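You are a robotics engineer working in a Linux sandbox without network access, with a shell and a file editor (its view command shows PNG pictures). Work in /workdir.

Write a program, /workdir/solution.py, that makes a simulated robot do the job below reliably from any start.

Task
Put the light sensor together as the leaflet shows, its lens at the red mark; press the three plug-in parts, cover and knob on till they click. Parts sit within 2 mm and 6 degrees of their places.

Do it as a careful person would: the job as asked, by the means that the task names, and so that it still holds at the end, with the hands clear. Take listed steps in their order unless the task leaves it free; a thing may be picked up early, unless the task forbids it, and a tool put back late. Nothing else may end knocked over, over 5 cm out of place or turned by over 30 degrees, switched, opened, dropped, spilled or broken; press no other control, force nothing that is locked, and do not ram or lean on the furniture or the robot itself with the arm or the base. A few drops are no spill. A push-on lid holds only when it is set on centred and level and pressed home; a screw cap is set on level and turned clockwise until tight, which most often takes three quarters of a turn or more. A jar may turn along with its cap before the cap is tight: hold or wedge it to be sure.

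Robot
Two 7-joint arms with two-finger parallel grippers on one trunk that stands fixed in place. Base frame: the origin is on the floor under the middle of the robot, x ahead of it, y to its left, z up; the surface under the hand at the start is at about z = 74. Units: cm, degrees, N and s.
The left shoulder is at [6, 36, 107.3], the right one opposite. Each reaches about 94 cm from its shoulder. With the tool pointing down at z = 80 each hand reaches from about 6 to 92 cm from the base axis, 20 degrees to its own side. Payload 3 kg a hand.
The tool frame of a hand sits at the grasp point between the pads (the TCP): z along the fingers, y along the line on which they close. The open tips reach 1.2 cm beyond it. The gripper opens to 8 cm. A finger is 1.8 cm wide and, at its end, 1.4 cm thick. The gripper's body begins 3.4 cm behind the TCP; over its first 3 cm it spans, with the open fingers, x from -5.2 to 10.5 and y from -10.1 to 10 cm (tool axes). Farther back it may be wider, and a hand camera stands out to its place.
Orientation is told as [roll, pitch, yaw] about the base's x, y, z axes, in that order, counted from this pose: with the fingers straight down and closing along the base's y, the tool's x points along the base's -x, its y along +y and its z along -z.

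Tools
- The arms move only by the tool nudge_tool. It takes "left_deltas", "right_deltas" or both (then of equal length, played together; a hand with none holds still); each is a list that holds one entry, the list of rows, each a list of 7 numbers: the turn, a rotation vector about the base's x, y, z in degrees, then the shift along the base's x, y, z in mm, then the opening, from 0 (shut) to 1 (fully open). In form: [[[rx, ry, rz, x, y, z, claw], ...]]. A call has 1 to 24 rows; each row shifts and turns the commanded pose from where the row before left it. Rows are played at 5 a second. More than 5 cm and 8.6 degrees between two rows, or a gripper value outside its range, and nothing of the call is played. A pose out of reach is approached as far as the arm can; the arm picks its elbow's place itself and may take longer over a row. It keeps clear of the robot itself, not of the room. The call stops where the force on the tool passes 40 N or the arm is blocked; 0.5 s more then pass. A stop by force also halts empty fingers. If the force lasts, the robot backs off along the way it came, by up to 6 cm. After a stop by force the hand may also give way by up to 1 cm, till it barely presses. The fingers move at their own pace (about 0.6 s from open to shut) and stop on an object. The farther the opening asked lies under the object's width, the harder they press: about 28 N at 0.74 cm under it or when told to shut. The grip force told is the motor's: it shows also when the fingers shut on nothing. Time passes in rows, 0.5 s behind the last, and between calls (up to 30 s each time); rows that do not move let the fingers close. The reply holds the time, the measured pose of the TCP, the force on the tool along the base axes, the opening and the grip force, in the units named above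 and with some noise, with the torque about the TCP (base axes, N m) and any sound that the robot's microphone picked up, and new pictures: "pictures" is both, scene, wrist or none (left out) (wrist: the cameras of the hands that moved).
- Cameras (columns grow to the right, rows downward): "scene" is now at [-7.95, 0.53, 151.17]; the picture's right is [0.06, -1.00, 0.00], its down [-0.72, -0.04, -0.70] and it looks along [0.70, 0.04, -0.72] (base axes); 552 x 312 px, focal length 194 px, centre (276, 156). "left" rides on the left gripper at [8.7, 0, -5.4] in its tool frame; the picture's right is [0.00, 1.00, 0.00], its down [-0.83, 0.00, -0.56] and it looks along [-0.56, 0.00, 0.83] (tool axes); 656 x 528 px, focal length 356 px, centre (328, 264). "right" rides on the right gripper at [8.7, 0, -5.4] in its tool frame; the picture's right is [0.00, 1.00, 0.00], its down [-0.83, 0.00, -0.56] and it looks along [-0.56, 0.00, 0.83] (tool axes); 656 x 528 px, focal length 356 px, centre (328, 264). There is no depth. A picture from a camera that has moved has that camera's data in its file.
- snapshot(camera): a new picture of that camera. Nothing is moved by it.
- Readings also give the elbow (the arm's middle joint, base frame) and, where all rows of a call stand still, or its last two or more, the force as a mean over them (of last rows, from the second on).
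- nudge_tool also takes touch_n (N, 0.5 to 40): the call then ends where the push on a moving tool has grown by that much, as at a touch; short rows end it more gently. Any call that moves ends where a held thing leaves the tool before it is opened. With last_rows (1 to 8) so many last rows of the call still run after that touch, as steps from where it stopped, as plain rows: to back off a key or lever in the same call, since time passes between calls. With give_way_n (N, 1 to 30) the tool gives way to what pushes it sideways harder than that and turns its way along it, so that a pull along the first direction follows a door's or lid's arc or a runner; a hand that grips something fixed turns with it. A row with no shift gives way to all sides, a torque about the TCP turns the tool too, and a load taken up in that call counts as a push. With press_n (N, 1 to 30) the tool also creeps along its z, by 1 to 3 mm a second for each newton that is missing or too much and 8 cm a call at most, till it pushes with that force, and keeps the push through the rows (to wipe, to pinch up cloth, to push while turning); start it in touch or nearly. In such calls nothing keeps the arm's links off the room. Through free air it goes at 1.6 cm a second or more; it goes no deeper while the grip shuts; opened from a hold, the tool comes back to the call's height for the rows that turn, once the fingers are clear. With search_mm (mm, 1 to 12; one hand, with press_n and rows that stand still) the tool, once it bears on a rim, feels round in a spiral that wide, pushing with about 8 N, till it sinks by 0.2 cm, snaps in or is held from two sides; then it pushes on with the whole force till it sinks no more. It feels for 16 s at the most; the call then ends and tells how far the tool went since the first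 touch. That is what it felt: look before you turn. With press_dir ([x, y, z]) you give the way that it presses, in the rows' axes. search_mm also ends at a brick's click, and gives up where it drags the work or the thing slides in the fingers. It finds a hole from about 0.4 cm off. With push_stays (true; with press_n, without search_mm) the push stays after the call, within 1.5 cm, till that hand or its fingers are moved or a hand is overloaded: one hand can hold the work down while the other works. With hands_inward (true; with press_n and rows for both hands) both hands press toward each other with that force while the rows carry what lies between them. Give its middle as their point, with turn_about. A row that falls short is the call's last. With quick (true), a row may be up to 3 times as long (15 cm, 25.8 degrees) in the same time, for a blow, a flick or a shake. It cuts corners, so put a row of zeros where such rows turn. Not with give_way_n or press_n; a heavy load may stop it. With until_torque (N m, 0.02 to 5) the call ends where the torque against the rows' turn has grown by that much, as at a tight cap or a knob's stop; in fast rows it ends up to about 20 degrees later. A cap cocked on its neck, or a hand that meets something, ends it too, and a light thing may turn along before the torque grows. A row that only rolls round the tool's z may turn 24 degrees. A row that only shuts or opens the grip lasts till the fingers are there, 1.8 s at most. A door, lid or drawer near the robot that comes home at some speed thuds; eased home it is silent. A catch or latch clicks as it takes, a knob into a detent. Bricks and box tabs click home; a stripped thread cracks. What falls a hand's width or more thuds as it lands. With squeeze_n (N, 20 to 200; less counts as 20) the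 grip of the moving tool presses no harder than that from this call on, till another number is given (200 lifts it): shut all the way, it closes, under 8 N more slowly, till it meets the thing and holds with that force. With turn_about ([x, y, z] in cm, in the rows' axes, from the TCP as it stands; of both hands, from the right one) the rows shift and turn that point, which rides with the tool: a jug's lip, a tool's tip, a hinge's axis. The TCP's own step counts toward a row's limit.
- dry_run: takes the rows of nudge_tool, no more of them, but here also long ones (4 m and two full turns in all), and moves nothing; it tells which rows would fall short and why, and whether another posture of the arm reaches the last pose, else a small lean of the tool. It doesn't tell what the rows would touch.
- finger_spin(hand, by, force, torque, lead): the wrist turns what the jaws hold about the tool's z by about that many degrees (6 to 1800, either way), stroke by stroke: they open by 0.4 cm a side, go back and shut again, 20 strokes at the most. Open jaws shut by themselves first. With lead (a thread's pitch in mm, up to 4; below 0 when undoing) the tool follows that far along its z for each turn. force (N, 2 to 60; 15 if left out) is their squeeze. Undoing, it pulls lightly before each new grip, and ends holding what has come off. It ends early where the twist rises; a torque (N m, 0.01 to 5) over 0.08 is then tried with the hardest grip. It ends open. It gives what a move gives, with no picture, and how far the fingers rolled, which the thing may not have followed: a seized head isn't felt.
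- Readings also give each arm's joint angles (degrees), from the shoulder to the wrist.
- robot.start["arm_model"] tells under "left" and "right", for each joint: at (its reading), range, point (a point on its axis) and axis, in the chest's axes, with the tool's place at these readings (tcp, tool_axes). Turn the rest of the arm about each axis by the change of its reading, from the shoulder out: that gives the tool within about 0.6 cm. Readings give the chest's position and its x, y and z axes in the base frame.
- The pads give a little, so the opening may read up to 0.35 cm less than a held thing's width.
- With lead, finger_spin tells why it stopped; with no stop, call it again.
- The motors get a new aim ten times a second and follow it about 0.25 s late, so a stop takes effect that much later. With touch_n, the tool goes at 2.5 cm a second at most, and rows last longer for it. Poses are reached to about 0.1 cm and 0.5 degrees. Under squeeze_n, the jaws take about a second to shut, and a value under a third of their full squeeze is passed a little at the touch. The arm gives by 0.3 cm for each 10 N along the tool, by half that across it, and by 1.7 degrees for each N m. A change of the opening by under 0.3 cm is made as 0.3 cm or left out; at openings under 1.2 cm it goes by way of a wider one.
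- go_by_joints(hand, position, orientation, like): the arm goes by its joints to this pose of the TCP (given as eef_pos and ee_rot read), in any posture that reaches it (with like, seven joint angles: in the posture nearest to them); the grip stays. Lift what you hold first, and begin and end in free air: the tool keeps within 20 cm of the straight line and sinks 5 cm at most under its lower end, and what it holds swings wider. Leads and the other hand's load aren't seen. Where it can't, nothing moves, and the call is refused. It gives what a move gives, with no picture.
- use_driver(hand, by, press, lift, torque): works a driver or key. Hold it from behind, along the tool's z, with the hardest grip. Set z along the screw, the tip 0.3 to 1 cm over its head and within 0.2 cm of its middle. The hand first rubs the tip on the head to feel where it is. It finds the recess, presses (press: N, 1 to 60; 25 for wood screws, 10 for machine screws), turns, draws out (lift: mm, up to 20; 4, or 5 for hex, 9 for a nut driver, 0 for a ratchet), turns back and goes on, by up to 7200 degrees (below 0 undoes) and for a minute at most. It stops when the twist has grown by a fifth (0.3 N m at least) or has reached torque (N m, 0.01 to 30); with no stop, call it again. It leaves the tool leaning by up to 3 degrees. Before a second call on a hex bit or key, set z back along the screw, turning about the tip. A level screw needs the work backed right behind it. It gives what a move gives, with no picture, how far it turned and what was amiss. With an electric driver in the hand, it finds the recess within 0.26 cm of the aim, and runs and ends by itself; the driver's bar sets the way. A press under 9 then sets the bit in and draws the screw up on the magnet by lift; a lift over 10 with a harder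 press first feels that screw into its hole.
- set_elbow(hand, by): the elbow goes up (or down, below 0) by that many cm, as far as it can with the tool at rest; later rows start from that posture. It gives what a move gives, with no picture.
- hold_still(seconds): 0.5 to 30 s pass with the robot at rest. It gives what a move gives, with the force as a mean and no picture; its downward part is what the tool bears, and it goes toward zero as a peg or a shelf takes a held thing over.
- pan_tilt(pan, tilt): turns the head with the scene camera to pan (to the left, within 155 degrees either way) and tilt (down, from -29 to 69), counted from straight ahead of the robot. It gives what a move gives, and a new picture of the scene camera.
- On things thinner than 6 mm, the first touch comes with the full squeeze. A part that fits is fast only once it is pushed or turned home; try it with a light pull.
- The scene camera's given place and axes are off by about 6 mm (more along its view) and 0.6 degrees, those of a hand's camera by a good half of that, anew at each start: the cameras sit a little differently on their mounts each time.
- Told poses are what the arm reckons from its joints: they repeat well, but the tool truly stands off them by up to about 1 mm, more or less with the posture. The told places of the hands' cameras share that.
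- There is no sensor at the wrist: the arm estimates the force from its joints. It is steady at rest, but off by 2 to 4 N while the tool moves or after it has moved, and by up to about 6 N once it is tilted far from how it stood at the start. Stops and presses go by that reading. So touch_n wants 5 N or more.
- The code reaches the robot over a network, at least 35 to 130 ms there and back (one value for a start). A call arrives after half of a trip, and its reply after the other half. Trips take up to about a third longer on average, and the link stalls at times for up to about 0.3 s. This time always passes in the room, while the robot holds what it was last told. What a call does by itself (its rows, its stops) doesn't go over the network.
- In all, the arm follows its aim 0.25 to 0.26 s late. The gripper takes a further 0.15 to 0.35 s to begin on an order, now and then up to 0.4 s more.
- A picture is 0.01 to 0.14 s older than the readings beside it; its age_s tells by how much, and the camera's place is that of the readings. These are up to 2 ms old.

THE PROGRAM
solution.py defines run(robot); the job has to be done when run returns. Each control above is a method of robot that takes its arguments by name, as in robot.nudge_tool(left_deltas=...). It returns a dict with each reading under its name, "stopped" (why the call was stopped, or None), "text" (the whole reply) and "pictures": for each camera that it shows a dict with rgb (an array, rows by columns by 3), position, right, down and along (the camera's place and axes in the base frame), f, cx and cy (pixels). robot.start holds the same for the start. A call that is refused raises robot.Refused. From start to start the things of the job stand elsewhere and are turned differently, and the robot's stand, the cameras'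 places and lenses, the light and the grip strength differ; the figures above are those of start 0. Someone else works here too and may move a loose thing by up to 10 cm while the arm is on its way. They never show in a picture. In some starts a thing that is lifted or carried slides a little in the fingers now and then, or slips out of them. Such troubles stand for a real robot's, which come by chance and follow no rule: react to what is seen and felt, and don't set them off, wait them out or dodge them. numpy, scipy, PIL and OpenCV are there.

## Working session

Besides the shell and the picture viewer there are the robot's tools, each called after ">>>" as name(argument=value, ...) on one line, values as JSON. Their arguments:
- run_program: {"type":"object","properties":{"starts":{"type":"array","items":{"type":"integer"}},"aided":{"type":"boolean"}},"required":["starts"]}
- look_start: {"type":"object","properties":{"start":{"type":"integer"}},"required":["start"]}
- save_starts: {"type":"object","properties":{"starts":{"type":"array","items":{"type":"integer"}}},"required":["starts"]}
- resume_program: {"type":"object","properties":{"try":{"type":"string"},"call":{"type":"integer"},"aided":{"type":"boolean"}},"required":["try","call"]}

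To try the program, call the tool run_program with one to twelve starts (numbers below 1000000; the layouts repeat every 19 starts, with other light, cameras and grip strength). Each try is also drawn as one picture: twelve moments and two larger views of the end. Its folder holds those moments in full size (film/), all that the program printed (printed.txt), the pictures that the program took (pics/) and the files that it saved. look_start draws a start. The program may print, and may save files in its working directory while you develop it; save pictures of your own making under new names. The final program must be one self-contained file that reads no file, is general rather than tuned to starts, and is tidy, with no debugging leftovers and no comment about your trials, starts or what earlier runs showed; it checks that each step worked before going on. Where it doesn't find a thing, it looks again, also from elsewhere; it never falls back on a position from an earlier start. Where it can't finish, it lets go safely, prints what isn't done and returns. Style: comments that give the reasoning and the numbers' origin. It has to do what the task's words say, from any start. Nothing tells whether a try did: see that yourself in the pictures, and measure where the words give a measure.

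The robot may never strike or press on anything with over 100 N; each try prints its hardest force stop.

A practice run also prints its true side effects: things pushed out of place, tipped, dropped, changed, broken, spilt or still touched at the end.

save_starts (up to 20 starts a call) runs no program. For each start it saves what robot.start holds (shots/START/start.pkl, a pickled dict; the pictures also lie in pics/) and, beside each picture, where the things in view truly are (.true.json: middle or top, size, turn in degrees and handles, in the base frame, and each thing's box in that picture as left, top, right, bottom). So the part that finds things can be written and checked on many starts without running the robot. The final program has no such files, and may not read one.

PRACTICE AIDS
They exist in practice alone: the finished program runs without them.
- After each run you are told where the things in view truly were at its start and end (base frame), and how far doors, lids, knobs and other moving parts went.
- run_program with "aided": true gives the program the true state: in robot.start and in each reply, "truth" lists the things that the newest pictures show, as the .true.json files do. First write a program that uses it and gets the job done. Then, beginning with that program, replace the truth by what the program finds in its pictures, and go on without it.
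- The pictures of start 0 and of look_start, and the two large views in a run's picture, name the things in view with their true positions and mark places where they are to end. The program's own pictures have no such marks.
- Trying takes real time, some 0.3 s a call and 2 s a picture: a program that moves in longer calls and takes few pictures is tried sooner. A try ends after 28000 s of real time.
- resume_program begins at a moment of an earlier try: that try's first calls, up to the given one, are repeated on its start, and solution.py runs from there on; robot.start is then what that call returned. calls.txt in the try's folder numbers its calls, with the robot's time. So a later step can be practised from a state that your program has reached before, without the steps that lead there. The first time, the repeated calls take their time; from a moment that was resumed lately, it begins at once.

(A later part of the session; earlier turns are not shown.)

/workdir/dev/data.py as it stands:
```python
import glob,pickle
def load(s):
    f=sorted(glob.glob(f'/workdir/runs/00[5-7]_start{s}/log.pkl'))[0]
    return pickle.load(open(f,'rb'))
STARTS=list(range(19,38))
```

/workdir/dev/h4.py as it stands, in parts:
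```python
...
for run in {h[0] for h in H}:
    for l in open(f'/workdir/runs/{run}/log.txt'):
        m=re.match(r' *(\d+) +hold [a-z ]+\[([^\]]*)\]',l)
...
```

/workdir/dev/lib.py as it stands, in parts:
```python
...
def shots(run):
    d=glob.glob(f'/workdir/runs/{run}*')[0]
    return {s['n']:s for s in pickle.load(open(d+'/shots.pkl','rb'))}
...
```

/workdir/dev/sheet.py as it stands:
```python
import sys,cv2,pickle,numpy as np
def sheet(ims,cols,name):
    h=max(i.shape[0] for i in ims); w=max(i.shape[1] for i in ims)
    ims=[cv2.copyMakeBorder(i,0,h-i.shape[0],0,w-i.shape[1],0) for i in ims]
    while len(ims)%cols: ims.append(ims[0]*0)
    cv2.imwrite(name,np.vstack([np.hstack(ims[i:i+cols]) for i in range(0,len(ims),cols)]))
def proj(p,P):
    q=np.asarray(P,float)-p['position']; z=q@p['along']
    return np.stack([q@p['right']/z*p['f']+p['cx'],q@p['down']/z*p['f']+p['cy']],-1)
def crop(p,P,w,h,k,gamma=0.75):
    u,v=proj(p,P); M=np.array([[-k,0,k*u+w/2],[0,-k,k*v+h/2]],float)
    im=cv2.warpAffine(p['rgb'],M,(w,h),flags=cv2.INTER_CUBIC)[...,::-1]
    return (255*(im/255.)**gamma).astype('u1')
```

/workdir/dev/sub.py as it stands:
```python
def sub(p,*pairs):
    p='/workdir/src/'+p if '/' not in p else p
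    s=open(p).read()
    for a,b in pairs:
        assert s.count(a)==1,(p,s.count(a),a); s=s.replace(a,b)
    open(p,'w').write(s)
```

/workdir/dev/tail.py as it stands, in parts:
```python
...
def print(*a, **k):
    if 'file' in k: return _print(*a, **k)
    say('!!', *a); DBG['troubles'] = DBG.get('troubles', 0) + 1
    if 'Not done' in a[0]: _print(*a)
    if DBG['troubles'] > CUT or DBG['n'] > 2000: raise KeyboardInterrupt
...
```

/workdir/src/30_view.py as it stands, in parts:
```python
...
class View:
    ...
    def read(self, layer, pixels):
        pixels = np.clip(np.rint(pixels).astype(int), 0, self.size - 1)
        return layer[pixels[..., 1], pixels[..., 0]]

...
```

>>> run_program(starts=[38,39,40,41,42,43,44,45,46,47], aided=true)

```text
start 38: the program ran to its end; ended at 1154 s after 700 calls; force stops 0; side effects: none; picture: runs/016_start38/film.png
truly, at the start (base frame, cm): lens panel middle [79.0, -3.2, 75.2], turned 179.0 degrees; socket panel middle [69.6, 17.8, 75.7], turned -12.0 degrees; circuit board middle [73.5, 11.5, 77.7], turned -90.0 degrees; relay middle [76.1, 3.7, 75.5], turned 68.0 degrees; blade fuse middle [79.1, -8.7, 75.1], turned -117.0 degrees; terminal plug middle [73.9, -14.5, 75.3], turned -165.0 degrees; sensor cover middle [64.5, -16.0, 76.1], turned -88.0 degrees; trimmer knob middle [80.9, -13.6, 74.6], turned 179.0 degrees; yellow cloth middle [61.6, -47.9, 75.7], its own corners [[71.7, -45.4, 74.8], [69.6, -53.4, 74.1], [56.4, -51.5, 74.1], [56.7, -37.9, 74.1]], 29% lying open; grey t-shirt middle [65.7, 46.7, 78.4], its own corners (two of the hem, then the upper outer ends) [[66.6, 37.3, 74.4], [63.8, 47.8, 74.2], [78.6, 38.7, 75.2], [59.7, 39.8, 74.1]], the middle of its top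 edge [68.9, 57.8, 74.4], 12% lying open; sensor base middle [69.0, -1.0, 76.7], turned -90.0 degrees; sensor kit board middle [69.0, -1.0, 75.1], turned -90.0 degrees
truly, at the end (base frame, cm): lens panel middle [69.0, 4.4, 76.8], turned -90.0 degrees; socket panel middle [69.1, -6.6, 76.8], turned -90.0 degrees; circuit board middle [69.1, -0.9, 77.7], turned -90.0 degrees; relay middle [69.1, 1.5, 77.0], turned 90.0 degrees; blade fuse middle [69.1, -2.5, 76.8], turned 90.0 degrees; terminal plug middle [69.1, -4.2, 76.9], turned -90.0 degrees; sensor cover middle [69.1, -0.9, 77.6], turned -90.0 degrees; trimmer knob middle [69.1, -0.9, 79.7], turned -108.0 degrees; grey t-shirt middle [65.7, 46.7, 78.4], its own corners (two of the hem, then the upper outer ends) [[66.6, 37.3, 74.4], [63.8, 47.8, 74.2], [78.6, 38.7, 75.2], [59.7, 39.8, 74.1]], the middle of its top edge [68.9, 57.8, 74.4], 12% lying open; yellow cloth middle [61.6, -47.9, 75.7], its own corners [[71.7, -45.4, 74.8], [69.6, -53.4, 74.1], [56.4, -51.5, 74.1], [56.7, -37.9, 74.1]], 29% lying open; folded grey t-shirt middle [50.3, 73.1, 76.9], turned -89.0 degrees; folded grey t-shirt middle [50.9, 73.8, 75.0], turned -91.0 degrees
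700 calls 2 troubles 8 seated

start 39: the program ran to its end; ended at 1114 s after 675 calls; force stops 0; side effects: none; picture: runs/016_start39/film.png
truly, at the start (base frame, cm): lens panel middle [66.5, 16.0, 75.2], turned 148.0 degrees; socket panel middle [77.6, 8.8, 75.7], turned 161.0 degrees; circuit board middle [73.5, 11.5, 77.7], turned -90.0 degrees; relay middle [68.0, 7.2, 75.5], turned 0.0 degrees; blade fuse middle [76.7, -20.7, 75.1], turned -38.0 degrees; terminal plug middle [63.9, 9.5, 75.3], turned -25.0 degrees; sensor cover middle [78.1, -3.4, 76.1], turned -96.0 degrees; trimmer knob middle [69.8, -9.5, 75.4], turned -12.0 degrees; yellow cloth middle [61.6, -47.9, 75.7], its own corners [[71.7, -45.4, 74.8], [69.6, -53.4, 74.1], [56.4, -51.5, 74.1], [56.7, -37.9, 74.1]], 29% lying open; grey t-shirt middle [65.7, 46.7, 78.4], its own corners (two of the hem, then the upper outer ends) [[66.6, 37.3, 74.4], [63.8, 47.8, 74.2], [78.6, 38.7, 75.2], [59.7, 39.8, 74.1]], the middle of its top edge [68.9, 57.8, 74.4], 12% lying open; sensor base middle [69.0, -1.0, 76.7], turned -90.0 degrees; sensor kit board middle [69.0, -1.0, 75.1], turned -90.0 degrees
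truly, at the end (base frame, cm): lens panel middle [69.1, 4.3, 76.8], turned -90.0 degrees; socket panel middle [69.1, -6.6, 76.8], turned -90.0 degrees; circuit board middle [69.1, -1.0, 77.7], turned -90.0 degrees; relay middle [69.1, 1.5, 77.0], turned 90.0 degrees; blade fuse middle [69.1, -2.5, 76.8], turned 90.0 degrees; terminal plug middle [69.1, -4.3, 76.9], turned -90.0 degrees; sensor cover middle [69.1, -1.0, 77.6], turned -90.0 degrees; trimmer knob middle [69.1, -1.0, 79.7], turned -63.0 degrees; grey t-shirt middle [65.7, 46.7, 78.4], its own corners (two of the hem, then the upper outer ends) [[66.6, 37.3, 74.4], [63.8, 47.8, 74.2], [78.6, 38.7, 75.2], [59.7, 39.8, 74.1]], the middle of its top edge [68.9, 57.8, 74.4], 12% lying open; yellow cloth middle [61.6, -47.9, 75.7], its own corners [[71.7, -45.4, 74.8], [69.6, -53.4, 74.1], [56.4, -51.5, 74.1], [56.7, -37.9, 74.1]], 29% lying open; folded grey t-shirt middle [50.3, 73.1, 76.9], turned -89.0 degrees; folded grey t-shirt middle [50.9, 73.8, 75.0], turned -91.0 degrees
675 calls 1 troubles 8 seated

start 40: the program ran to its end; ended at 1320 s after 780 calls; force stops 0; side effects: none; picture: runs/016_start40/film.png
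truly, at the start (base frame, cm): lens panel middle [63.5, 10.9, 75.2], turned -175.0 degrees; socket panel middle [59.9, 18.1, 75.7], turned 104.0 degrees; circuit board middle [74.5, 18.5, 76.9], turned -88.0 degrees; relay middle [74.3, 6.5, 75.5], turned -165.0 degrees; blade fuse middle [65.4, -10.5, 75.1], turned -102.0 degrees; terminal plug middle [69.1, -14.6, 75.3], turned -120.0 degrees; sensor cover middle [59.5, -16.0, 76.1], turned -88.0 degrees; trimmer knob middle [74.4, -14.4, 75.4], turned -57.0 degrees; sensor base middle [64.0, -1.0, 76.7], turned -90.0 degrees; yellow cloth middle [56.6, -47.9, 75.7], its own corners [[66.7, -45.4, 74.8], [64.6, -53.4, 74.1], [51.4, -51.5, 74.1], [51.7, -37.9, 74.1]], 29% lying open; sensor kit board middle [64.0, -1.0, 75.1], turned -90.0 degrees; grey t-shirt middle [60.7, 46.7, 78.4], its own corners (two of the hem, then the upper outer ends) [[61.6, 37.3, 74.4], [58.8, 47.8, 74.2], [73.6, 38.7, 75.2], [54.7, 39.8, 74.1]], the middle of its top edge [63.9, 57.8, 74.4], 12% lying open; sensor leaflet middle [89.8, -0.5, 87.3], turned -94.0 degrees
truly, at the end (base frame, cm): socket panel middle [64.0, -6.6, 76.8], turned -90.0 degrees; circuit board middle [64.0, -0.9, 77.7], turned -90.0 degrees; sensor cover middle [64.0, -1.0, 77.6], turned -90.0 degrees; grey t-shirt middle [60.7, 46.7, 78.4], its own corners (two of the hem, then the upper outer ends) [[61.6, 37.3, 74.4], [58.8, 47.8, 74.2], [73.6, 38.7, 75.2], [54.7, 39.8, 74.1]], the middle of its top edge [63.9, 57.8, 74.4], 12% lying open; yellow cloth middle [56.6, -47.9, 75.7], its own corners [[66.7, -45.4, 74.8], [64.6, -53.4, 74.1], [51.4, -51.5, 74.1], [51.7, -37.9, 74.1]], 29% lying open; folded grey t-shirt middle [45.3, 73.1, 76.9], turned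 -89.0 degrees; folded grey t-shirt middle [45.9, 73.8, 75.0], turned -91.0 degrees
780 calls 2 troubles 8 seated

start 41: the program ran to its end; ended at 1126 s after 669 calls; force stops 0; side effects: eye port is still touched; picture: runs/016_start41/film.png
truly, at the start (base frame, cm): lens panel middle [60.4, 24.9, 75.2], turned 141.0 degrees; socket panel middle [77.1, 9.4, 74.8], turned 136.0 degrees; circuit board middle [70.7, 23.1, 77.6], turned -143.0 degrees; relay middle [59.8, 20.7, 75.5], turned -1.0 degrees; blade fuse middle [77.1, 11.4, 74.3], turned 22.0 degrees; terminal plug middle [68.3, 0.9, 75.3], turned 169.0 degrees; sensor cover middle [59.5, -6.0, 76.1], turned -88.0 degrees; trimmer knob middle [69.4, 12.9, 75.4], turned 46.0 degrees; grey t-shirt middle [60.7, 56.7, 78.4], its own corners (two of the hem, then the upper outer ends) [[61.6, 47.3, 74.4], [58.8, 57.7, 74.2], [73.6, 48.6, 75.2], [54.8, 49.8, 74.1]], the middle of its top edge [64.0, 67.7, 74.4], 12% lying open; sensor base middle [64.0, 9.0, 76.7], turned -90.0 degrees; sensor kit board middle [64.0, 9.0, 75.1], turned -90.0 degrees; yellow cloth middle [56.6, -38.0, 75.7], its own corners [[66.7, -35.4, 74.8], [64.6, -43.5, 74.1], [51.4, -41.5, 74.1], [51.7, -27.9, 74.1]], 29% lying open
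truly, at the end (base frame, cm): lens panel middle [64.0, 14.4, 76.8], turned -90.0 degrees; socket panel middle [48.3, 1.8, 83.4], turned 117.0 degrees; circuit board middle [64.1, 9.1, 77.7], turned -90.0 degrees; relay middle [64.1, 11.5, 77.0], turned 90.0 degrees; blade fuse middle [64.1, 7.5, 76.8], turned 90.0 degrees; terminal plug middle [64.1, 5.8, 76.9], turned 90.0 degrees; sensor cover middle [59.5, -6.0, 76.1], turned -88.0 degrees; trimmer knob middle [69.4, 12.9, 75.4], turned 46.0 degrees; sensor base middle [64.1, 9.0, 76.7], turned -90.0 degrees; sensor kit board middle [64.0, 9.0, 75.1], turned -90.0 degrees; yellow cloth middle [56.6, -38.0, 75.7], its own corners [[66.7, -35.4, 74.8], [64.6, -43.5, 74.1], [51.4, -41.5, 74.1], [51.7, -27.9, 74.1]], 29% lying open; sensor leaflet middle [91.1, 10.4, 87.3], turned -90.0 degrees
CUT OFF
669 calls 17 troubles 5 seated

start 42: the program ran to its end; ended at 1418 s after 830 calls; force stops 0; side effects: none; picture: runs/016_start42/film.png
truly, at the start (base frame, cm): lens panel middle [68.6, 15.5, 75.7], turned 90.0 degrees; socket panel middle [62.0, 17.1, 75.6], turned 99.0 degrees; circuit board middle [74.6, 20.3, 76.9], turned 90.0 degrees; relay middle [74.5, -10.7, 75.5], turned -133.0 degrees; blade fuse middle [67.2, -9.0, 75.1], turned -100.0 degrees; terminal plug middle [73.0, 2.0, 75.3], turned 157.0 degrees; sensor cover middle [59.1, -22.4, 76.1], turned -125.0 degrees; trimmer knob middle [70.3, -12.6, 75.4], turned 139.0 degrees; grey t-shirt middle [60.7, 46.7, 78.4], its own corners (two of the hem, then the upper outer ends) [[61.6, 37.3, 74.4], [58.8, 47.8, 74.2], [73.6, 38.7, 75.2], [54.7, 39.8, 74.1]], the middle of its top edge [63.9, 57.8, 74.4], 12%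 lying open; sensor base middle [64.0, -1.0, 76.7], turned -90.0 degrees; sensor kit board middle [64.0, -1.0, 75.1], turned -90.0 degrees; sensor leaflet middle [90.7, -4.5, 87.3], turned -85.0 degrees; yellow cloth middle [56.6, -47.9, 75.7], its own corners [[66.7, -45.4, 74.8], [64.6, -53.4, 74.1], [51.4, -51.5, 74.1], [51.7, -37.9, 74.1]], 29% lying open
truly, at the end (base frame, cm): lens panel middle [64.0, 4.4, 76.8], turned -90.0 degrees; socket panel middle [64.1, -6.6, 76.8], turned -90.0 degrees; circuit board middle [64.0, -1.0, 77.7], turned -90.0 degrees; relay middle [64.0, 1.5, 77.0], turned 90.0 degrees; blade fuse middle [64.0, -2.5, 76.8], turned 90.0 degrees; terminal plug middle [64.1, -4.3, 76.9], turned 90.0 degrees; sensor cover middle [64.1, -0.9, 77.6], turned -90.0 degrees; trimmer knob middle [64.0, -1.0, 79.7], turned -129.0 degrees; grey t-shirt middle [60.7, 46.7, 78.4], its own corners (two of the hem, then the upper outer ends) [[61.6, 37.3, 74.4], [58.8, 47.8, 74.2], [73.6, 38.7, 75.2], [54.7, 39.8, 74.1]], the middle of its top edge [63.9, 57.8, 74.4], 12% lying open; yellow cloth middle [56.6, -47.9, 75.7], its own corners [[66.7, -45.4, 74.8], [64.6, -53.4, 74.1], [51.4, -51.5, 74.1], [51.7, -37.9, 74.1]], 29% lying open; folded grey t-shirt middle [45.3, 73.1, 76.9], turned -89.0 degrees; folded grey t-shirt middle [45.9, 73.8, 75.0], turned -91.0 degrees
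830 calls 0 troubles 8 seated

start 43: the program ran to its end; ended at 1061 s after 637 calls; force stops 0; side effects: none; picture: runs/016_start43/film.png
truly, at the start (base frame, cm): lens panel middle [73.5, 14.9, 76.5], turned -90.0 degrees; socket panel middle [65.0, 13.8, 76.5], turned -90.0 degrees; circuit board middle [75.4, 10.7, 77.5], turned -175.0 degrees; relay middle [82.0, -10.1, 75.1], turned 91.0 degrees; blade fuse middle [81.7, -16.1, 74.3], turned -149.0 degrees; terminal plug middle [76.8, -17.4, 75.3], turned -47.0 degrees; sensor cover middle [66.7, -27.2, 76.1], turned -111.0 degrees; trimmer knob middle [75.2, -5.1, 75.4], turned 171.0 degrees; grey t-shirt middle [65.7, 41.7, 78.4], its own corners (two of the hem, then the upper outer ends) [[66.6, 32.3, 74.4], [63.8, 42.8, 74.2], [78.6, 33.7, 75.2], [59.7, 34.8, 74.1]], the middle of its top edge [68.9, 52.8, 74.4], 12% lying open; sensor base middle [69.0, -6.0, 76.7], turned -90.0 degrees; sensor kit board middle [69.0, -6.0, 75.1], turned -90.0 degrees
truly, at the end (base frame, cm): socket panel middle [69.0, -11.6, 76.8], turned -90.0 degrees; sensor cover middle [69.0, -5.9, 77.6], turned -90.0 degrees; grey t-shirt middle [65.7, 41.7, 78.4], its own corners (two of the hem, then the upper outer ends) [[66.6, 32.3, 74.4], [63.8, 42.8, 74.2], [78.6, 33.7, 75.2], [59.7, 34.8, 74.1]], the middle of its top edge [68.9, 52.8, 74.4], 12% lying open; yellow cloth middle [61.6, -52.9, 75.7], its own corners [[71.7, -50.4, 74.8], [69.7, -58.4, 74.1], [56.4, -56.5, 74.1], [56.7, -42.9, 74.1]], 29% lying open; folded grey t-shirt middle [50.3, 68.1, 76.9], turned -89.0 degrees; folded grey t-shirt middle [50.9, 68.8, 75.0], turned -91.0 degrees
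637 calls 0 troubles 8 seated

start 44: the program ran to its end; ended at 1618 s after 902 calls; force stops 0; side effects: none; picture: runs/016_start44/film.png
truly, at the start (base frame, cm): lens panel middle [73.9, 16.1, 75.2], turned 176.0 degrees; socket panel middle [73.1, 1.3, 75.7], turned -74.0 degrees; circuit board middle [62.9, 11.7, 76.9], turned -55.0 degrees; relay middle [73.3, -16.9, 75.5], turned 155.0 degrees; blade fuse middle [76.3, -21.1, 74.3], turned -14.0 degrees; terminal plug middle [71.5, -7.2, 75.3], turned 159.0 degrees; sensor cover middle [61.4, -14.3, 76.1], turned -89.0 degrees; trimmer knob middle [76.5, 10.9, 74.8], turned -95.0 degrees; grey t-shirt middle [60.7, 46.7, 78.4], its own corners (two of the hem, then the upper outer ends) [[61.6, 37.3, 74.4], [58.8, 47.8, 74.2], [73.6, 38.7, 75.2], [54.7, 39.8, 74.1]], the middle of its top edge [63.9, 57.8, 74.4], 12% lying open; yellow cloth middle [56.6, -47.9, 75.7], its own corners [[66.7, -45.4, 74.8], [64.6, -53.4, 74.1], [51.4, -51.5, 74.1], [51.7, -37.9, 74.1]], 29% lying open; sensor base middle [64.0, -1.0, 76.7], turned -90.0 degrees; sensor kit board middle [64.0, -1.0, 75.1], turned -90.0 degrees; sensor leaflet middle [89.3, 2.1, 87.3], turned -89.0 degrees
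truly, at the end (base frame, cm): sensor cover middle [64.0, -0.9, 77.6], turned -90.0 degrees; trimmer knob middle [64.0, -0.9, 79.7], turned 108.0 degrees; grey t-shirt middle [60.7, 46.7, 78.4], its own corners (two of the hem, then the upper outer ends) [[61.6, 37.3, 74.4], [58.8, 47.8, 74.2], [73.6, 38.7, 75.2], [54.7, 39.8, 74.1]], the middle of its top edge [63.9, 57.8, 74.4], 12% lying open; yellow cloth middle [56.6, -47.9, 75.7], its own corners [[66.7, -45.4, 74.8], [64.6, -53.4, 74.1], [51.4, -51.5, 74.1], [51.7, -37.9, 74.1]], 29% lying open; folded grey t-shirt middle [45.3, 73.1, 76.9], turned -89.0 degrees; folded grey t-shirt middle [45.9, 73.8, 75.0], turned -91.0 degrees
902 calls 5 troubles 8 seated

start 45: the program ran to its end; ended at 1125 s after 650 calls; force stops 0; side effects: none; picture: runs/016_start45/film.png
truly, at the start (base frame, cm): lens panel middle [65.2, 30.2, 76.5], turned 116.0 degrees; socket panel middle [60.6, 25.0, 75.7], turned -147.0 degrees; circuit board middle [68.5, 21.5, 77.7], turned -90.0 degrees; relay middle [74.5, -7.7, 75.5], turned -171.0 degrees; blade fuse middle [76.1, 12.6, 74.3], turned 26.0 degrees; terminal plug middle [71.5, 9.1, 75.3], turned -42.0 degrees; sensor cover middle [59.7, -8.9, 76.1], turned -130.0 degrees; trimmer knob middle [58.8, 0.1, 75.4], turned 143.0 degrees; grey t-shirt middle [60.7, 56.7, 78.4], its own corners (two of the hem, then the upper outer ends) [[61.5, 47.3, 74.4], [58.8, 57.8, 74.2], [73.6, 48.7, 75.2], [54.7, 49.8, 74.1]], the middle of its top edge [63.9, 67.8, 74.4], 12% lying open; sensor base middle [64.0, 9.0, 76.7], turned -90.0 degrees; sensor leaflet middle [89.1, 2.3, 87.3], turned -90.0 degrees; sensor kit board middle [64.0, 9.0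, 75.1], turned -90.0 degrees; yellow cloth middle [56.6, -37.9, 75.7], its own corners [[66.7, -35.4, 74.8], [64.6, -43.4, 74.1], [51.4, -41.5, 74.1], [51.7, -27.9, 74.1]], 29% lying open
truly, at the end (base frame, cm): socket panel middle [64.1, 3.3, 76.8], turned -90.0 degrees; sensor cover middle [64.1, 9.0, 77.6], turned -90.0 degrees; trimmer knob middle [64.1, 9.0, 79.7], turned 136.0 degrees; grey t-shirt middle [60.7, 56.7, 78.4], its own corners (two of the hem, then the upper outer ends) [[61.5, 47.3, 74.4], [58.8, 57.8, 74.2], [73.6, 48.7, 75.2], [54.7, 49.8, 74.1]], the middle of its top edge [63.9, 67.8, 74.4], 12% lying open; yellow cloth middle [56.6, -37.9, 75.7], its own corners [[66.7, -35.4, 74.8], [64.6, -43.4, 74.1], [51.4, -41.5, 74.1], [51.7, -27.9, 74.1]], 29% lying open; folded grey t-shirt middle [45.3, 83.1, 76.9], turned -89.0 degrees; folded grey t-shirt middle [45.9, 83.8, 75.0], turned -91.0 degrees
650 calls 0 troubles 8 seated

start 46: the program ran to its end; ended at 1204 s after 696 calls; force stops 0; side effects: none; picture: runs/016_start46/film.png
truly, at the start (base frame, cm): lens panel middle [74.1, 14.8, 75.2], turned 172.0 degrees; socket panel middle [59.5, 14.9, 75.7], turned -103.0 degrees; circuit board middle [73.9, 5.5, 77.1], turned -72.0 degrees; relay middle [76.3, -5.0, 75.0], turned -81.0 degrees; blade fuse middle [71.1, -16.3, 75.1], turned 38.0 degrees; terminal plug middle [67.2, -19.7, 75.3], turned -46.0 degrees; sensor cover middle [60.8, -19.7, 76.1], turned 78.0 degrees; trimmer knob middle [71.2, -7.1, 75.4], turned -117.0 degrees; yellow cloth middle [56.6, -47.9, 75.7], its own corners [[66.7, -45.4, 74.8], [64.6, -53.4, 74.1], [51.4, -51.5, 74.1], [51.7, -37.9, 74.1]], 29% lying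 open; grey t-shirt middle [60.7, 46.7, 78.4], its own corners (two of the hem, then the upper outer ends) [[61.6, 37.3, 74.4], [58.8, 47.8, 74.2], [73.6, 38.7, 75.2], [54.7, 39.8, 74.1]], the middle of its top edge [63.9, 57.8, 74.4], 12% lying open; sensor base middle [64.0, -1.0, 76.7], turned -90.0 degrees; sensor kit board middle [64.0, -1.0, 75.1], turned -90.0 degrees; sensor leaflet middle [90.3, -2.5, 87.3], turned -89.0 degrees
truly, at the end (base frame, cm): lens panel middle [64.1, 4.4, 76.8], turned -90.0 degrees; socket panel middle [64.1, -6.6, 76.8], turned -90.0 degrees; circuit board middle [64.1, -1.0, 77.7], turned -90.0 degrees; relay middle [64.1, 1.5, 77.0], turned 90.0 degrees; blade fuse middle [64.1, -2.5, 76.8], turned 90.0 degrees; terminal plug middle [64.1, -4.3, 76.9], turned -90.0 degrees; sensor cover middle [64.1, -0.9, 77.6], turned 90.0 degrees; trimmer knob middle [64.1, -1.0, 79.7], turned -173.0 degrees; grey t-shirt middle [60.7, 46.7, 78.4], its own corners (two of the hem, then the upper outer ends) [[61.6, 37.3, 74.4], [58.8, 47.8, 74.2], [73.6, 38.7, 75.2], [54.7, 39.8, 74.1]], the middle of its top edge [63.9, 57.8, 74.4], 12% lying open; yellow cloth middle [56.6, -47.9, 75.7], its own corners [[66.7, -45.4, 74.8], [64.6, -53.4, 74.1], [51.4, -51.5, 74.1], [51.7, -37.9, 74.1]], 29% lying open; folded grey t-shirt middle [45.3, 73.1, 76.9], turned -89.0 degrees; folded grey t-shirt middle [45.9, 73.8, 75.0], turned -91.0 degrees
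696 calls 0 troubles 8 seated

start 47: the program ran to its end; ended at 1167 s after 705 calls; force stops 0; side effects: none; picture: runs/016_start47/film.png
truly, at the start (base frame, cm): lens panel middle [79.1, -0.3, 75.2], turned -178.0 degrees; socket panel middle [63.0, 22.2, 75.7], turned 160.0 degrees; circuit board middle [75.5, 16.4, 76.9], turned 177.0 degrees; relay middle [75.6, 8.5, 75.5], turned -136.0 degrees; blade fuse middle [79.7, 11.3, 75.1], turned -3.0 degrees; terminal plug middle [69.4, -14.9, 75.3], turned 115.0 degrees; sensor cover middle [65.0, -7.3, 76.1], turned 171.0 degrees; trimmer knob middle [73.9, 4.9, 75.4], turned -87.0 degrees; yellow cloth middle [61.6, -42.9, 75.7], its own corners [[71.7, -40.4, 74.8], [69.6, -48.4, 74.1], [56.4, -46.5, 74.1], [56.7, -32.9, 74.1]], 29% lying open; grey t-shirt middle [65.7, 51.7, 78.4], its own corners (two of the hem, then the upper outer ends) [[66.5, 42.3, 74.4], [63.8, 52.8, 74.2], [78.6, 43.7, 75.2], [59.7, 44.8, 74.1]], the middle of its top edge [68.9, 62.8, 74.4], 12% lying open; sensor base middle [69.0, 4.0, 76.7], turned -90.0 degrees; sensor kit board middle [69.0, 4.0, 75.1], turned -90.0 degrees
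truly, at the end (base frame, cm): socket panel middle [69.1, -1.6, 76.8], turned -90.0 degrees; circuit board middle [69.1, 4.1, 77.7], turned -90.0 degrees; sensor cover middle [69.1, 4.1, 77.6], turned 90.0 degrees; trimmer knob middle [69.1, 4.1, 79.7], turned -71.0 degrees; grey t-shirt middle [65.7, 51.7, 78.4], its own corners (two of the hem, then the upper outer ends) [[66.5, 42.3, 74.4], [63.8, 52.8, 74.2], [78.6, 43.7, 75.2], [59.7, 44.8, 74.1]], the middle of its top edge [68.9, 62.8, 74.4], 12% lying open; yellow cloth middle [61.6, -42.9, 75.7], its own corners [[71.7, -40.4, 74.8], [69.6, -48.4, 74.1], [56.4, -46.5, 74.1], [56.7, -32.9, 74.1]], 29% lying open; folded grey t-shirt middle [50.3, 78.1, 76.9], turned -89.0 degrees; folded grey t-shirt middle [50.9, 78.8, 75.0], turned -91.0 degrees
705 calls 0 troubles 8 seated
```

```bash
cd /workdir; cat > dev/sm.py <<'E'
# sm.py RUN : per start, each part's last seat check (cm aside, high, true tilt; s = snap heard, p = extra presses) and the troubles
import sys,glob,re,collections
for d in sorted(glob.glob(f'/workdir/runs/{sys.argv[1]}_*')):
    part=None; P=collections.OrderedDict(); T=[]
    for l in open(d+'/log.txt'):
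        if m:=re.match(r' *\d+ INSTALL (.*)',l): part=m[1]; P[part]=['','']
        if 'heard' in l and part: P[part][1]+='s' if 'snap' in l else '('+l.split('heard')[1].strip()[:20]+')'
        if 'PRESS_HOME' in l: P[part][1]+='p'
        if 'PUT_DOWN' in l: P[part][1]+='d'
        if 'HAND_OVER' in l: P[part][1]+='h'
        if 'it sank' in l or 'felt' in l: P[part][1]+='q'
        if m:=re.match(rf' *\d+ refit {part} True .*?(?:t(\d+)\))? (?:edges )?([-\d./]+) [^\[]*\[([^\]]*)\]$',l.strip()):
            a=[float(x) for x in m[3].split()]; P[part][0]=f"{m[2].split('/')[1][1:]}"+(f" {a[0]:.2f},{a[1]:.2f},{a[2]:.0f}" if a[0]>.1 or abs(a[1])>.1 or a[2]>3 else '')+(f" T{m[1]}" if m[1] and int(m[1])>3 else '')
        if '!!' in l: T.append(re.sub(r'; the commanded.*','',l.strip().replace(' !!',''))[:100])
    print(d[-2:] if d[-3]=='t' else d.split('start')[1],' | '.join(f'{k[:2]}{v[0]} {v[1]}'.strip() for k,v in P.items()))
    for t in T[:int(sys.argv[2]) if sys.argv[2:] else 6]: print('    ',t)
E
python dev/sm.py 016
```

```text
Traceback (most recent call last):
  File "/workdir/dev/sm.py", line 13, in <module>
    a=[float(x) for x in m[3].split()]; P[part][0]=f"{m[2].split('/')[1][1:]}"+(f" {a[0]:.2f},{a[1]:.2f},{a[2]:.0f}" if a[0]>.1 or abs(a[1])>.1 or a[2]>3 else '')+(f" T{m[1]}" if m[1] and int(m[1])>3 else '')
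                                                      ~~~~~~~~~~~~~~~^^^
IndexError: list index out of range
```

```bash
cd /workdir; python - <<'E'
exec(open('/workdir/dev/sub.py').read())
sub('/workdir/dev/sm.py',(r"""rf' *\d+ refit {part} True .*?(?:t(\d+)\))? (?:edges )?([-\d./]+) [^\[]*\[([^\]]*)\]$'""",r"""rf' *\d+ refit {part} True \[.*?\] t\d+ (?:\(err .*? t(\d+)\) )?(?:edges )?(-?\d\.\d+/[\d.]+)[^\[]*\[([^\]]*)\]$'"""))
E
python dev/sm.py 016
```

```text
38 bo.61 | re.66 hs | fu.56 ddhs | pl.74 hs | le.66 h | so.67 | co.70 s | kn.75 s
     221 fuse: the fuse has moved
     231 fuse: the fuse isn't where it was thought to be
39 bo.45 | re.76 hs | fu.56 dhs | pl.62 hs | le.68 h | so.59 | co.82 s | kn.80 s
     180 fuse: the fuse isn't where it was thought to be
40 bo.52 | re.68 dhs | fu.60 dhps | pl.61 hqs | le.56 h | so.60 | co.77 s | kn.69 s
     229 fuse: the fuse has moved
     240 fuse: the fuse isn't where it was thought to be
41 bo.55 | re.76 hs | fu.64 ddddhs | pl.63 hs | le.66 h | so hddddddddddddddd
     621 socket panel: stopped in row 4 (right hand): the arm was blocked
     624 socket panel: stopped in row 3 (right hand): the arm was blocked
     627 socket panel: stopped in row 3 (right hand): the arm was blocked
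     630 socket panel: stopped in row 3 (right hand): the arm was blocked
     633 socket panel: stopped in row 3 (right hand): the arm was blocked (forearm on something outside)
     636 socket panel: stopped in row 3 (right hand): the arm was blocked
42 bo.66 | re.83 dhs | fu.77 ddhs | pl.63 hs | le.75 dh | so.66 dh | co.76 s | kn.79 s
43 bo.69 | re.79 hs | fu.73 dhs | pl.75 hqs | le.62 | so.73 | co.84 s | kn.80 s
44 bo.66 | re.82 hs | fu.76 hqddhs | pl.74 hs | le.74 h | so.66 dh | co.82 s | kn.77 hhdqs
     101 relay: the relay isn't where it was thought to be
     293 fuse: the fuse doesn't go in
     604 socket panel: the left hand fell short of its aim
     802 knob: the fingers met something 1.0 cm short of the knob
     821 knob: the fingers met something 0.5 cm short of the knob
45 bo.63 | re.81 dhs | fu.71 hs | pl.71 hs | le.70 | so.67 | co.79 s | kn.78 s
46 bo.53 | re.73 dhs | fu.62 dhs | pl.64 hs | le.65 hdh | so.62 | co.74 s | kn.75 s
47 bo.56 | re.73 hs | fu.65 dhqs | pl.63 hqs | le.61 h | so.67 | co.73 s | kn.79 s
```

```bash
cd /workdir; awk '$1>=575 && $1<=640' runs/016_start41/log.txt | grep -v PUT_DOWN| cut -c1-200 | head -24; echo; awk '$1>=575 && $1<=612' runs/016_start44/log.txt | cut -c1-250 | tail -9; cd dev; cat > q.py <<'E'
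from lib import *
S=shots('016_start41')
for n,s in S.items():
    if 600<n<626: r=s['reading']; print(n,s['hand'],*[np.round(r[k],0) for k in ('right_eef_pos','right_ee_rot','right_joint angles','right_elbow','left_eef_pos')])
E
python q.py; python - <<'E'
import cv2,glob,numpy as np
f=sorted(glob.glob('/workdir/runs/016_start41/film/*'))
print([x.split('/')[-1] for x in f])
im=cv2.imread('/workdir/runs/016_start41/film.png'); cv2.imwrite('/workdir/dev/o.png',im[400:])
E
```

```text
578 refit socket panel True [46.89  9.62 74.77] t90 (err [-0.11  0.02 -0.03] t90) 0.67/0.69/1.00 0.60/0.72/0.87 FLIP 
578 route socket panel 2.01 right x3.9 c0.43 g0.50 s0.00 > y0.3 c0.32 g0.35 s0.12 t15 H
578 PICK socket panel right
584   onto right socket panel fit 30.2/0.67/0.66 x3.9 c0.43 g0.50 s0.00 
592   probe right 0.85 F6 left -0.05 drift [ 0.01 -0.04 -0.  ]  [-0.5, -0.2, 2.5]
593   grip right 0.00 -> 3.75 43.2N
595   hold socket panel [-0.01 -0.01 -0.05 -0.38  0.01  0.48] c0.43 3.75 err [-0.08  0.07 -0.01]
595 route socket panel 1.77 right x3.9 c0.43 g0.50 s0.00 > y0.3 c0.26 g0.35 s0.04 t0 H
595 HAND_OVER
598   hold socket panel [ 0.   -0.   -0.01 -0.27 -0.19  0.44] c0.43 3.75 err [-0.12 -0.04 -0.01]
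607   onto left socket panel fit 5.3/0.47/0.63 y0.3 c0.26 g0.35 s0.04 
615   probe left 0.95 F6 left 0.09 drift [-0.  0. -0.]  [1.3, 0.9, 1.8]
616   grip left 0.00 -> 0.2 42.8N
619   CALL nudge_tool stopped in row 5 (right hand): the arm was blocked (forearm on something outside); the commanded pose is now the measured one []
621   CALL nudge_tool stopped in row 4 (right hand): the arm was blocked; the commanded pose is now the measured one []
621 !! socket panel: stopped in row 4 (right hand): the arm was blocked; the commanded pose is now the measured one
622   hold socket panel [-0.01 -0.01  0.09 -0.18  0.23 -0.44] c0.26 0.2 err [-0.01  0.14 -0.05]
622 route socket panel 1.16 left y0.3 c0.26 g0.35 s0.04 > y0.3 c0.26 g0.35 s0.05 t0
622 INSERT
624   CALL nudge_tool stopped in row 3 (right hand): the arm was blocked; the commanded pose is now the measured one []
624 !! socket panel: stopped in row 3 (right hand): the arm was blocked; the commanded pose is now the measured one
625   hold socket panel [-0.01 -0.01  0.01 -0.02  0.23 -0.2 ] c0.25 0.2 err [-0.02  0.15 -0.05]
627   CALL nudge_tool stopped in row 3 (right hand): the arm was blocked; the commanded pose is now the measured one []
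627 !! socket panel: stopped in row 3 (right hand): the arm was blocked; the commanded pose is now the measured one

588 route socket panel None
588 LAY_OUT socket panel
588 PICK socket panel left
596   onto left socket panel fit 32.9/0.75/0.79 x4.6 c0.10 g0.50 s0.00 vague
602   probe left 1.94 F6 left 0.05 drift [0.01 0.01 0.  ]  [-0.6, -1.3, 1.2]
603   grip left 0.00 -> 1.66 28.2N
604 !! socket panel: the left hand fell short of its aim
605 PUT_DOWN
608   probe left 6.62 F6 left 4.38 drift [ 0.04  0.   -0.  ] stop [-0.7, -1.2, 0.8]
602 left [49.  0. 84.] [ 40. -37.  62.] [-38.  66.  66. 126. -12.  31. -51.] [ 34. -49. 117.] [51.  9. 87.]
604 left [49.  0. 84.] [ 40. -37.  62.] [-38.  66.  66. 126. -12.  31. -51.] [ 34. -49. 117.] [53.  5. 91.]
606 left [49.  0. 84.] [ 40. -37.  62.] [-38.  66.  66. 126. -12.  31. -51.] [ 34. -49. 117.] [50.  5. 87.]
622 left [ 51. -11.  88.] [ 41. -35.  58.] [-56.  60.  72. 130. -10.  41. -53.] [ 29. -55. 121.] [49.  3. 85.]
625 left [ 51. -11.  88.] [ 41. -34.  57.] [-56.  60.  72. 130. -10.  40. -52.] [ 29. -55. 121.] [49.  3. 85.]
['00_0s.png', '01_36s.png', '02_93s.png', '03_138s.png', '04_195s.png', '05_274s.png', '06_381s.png', '07_532s.png', '08_731s.png', '09_861s.png', '10_1009s.png', '11_1126s.png']
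```

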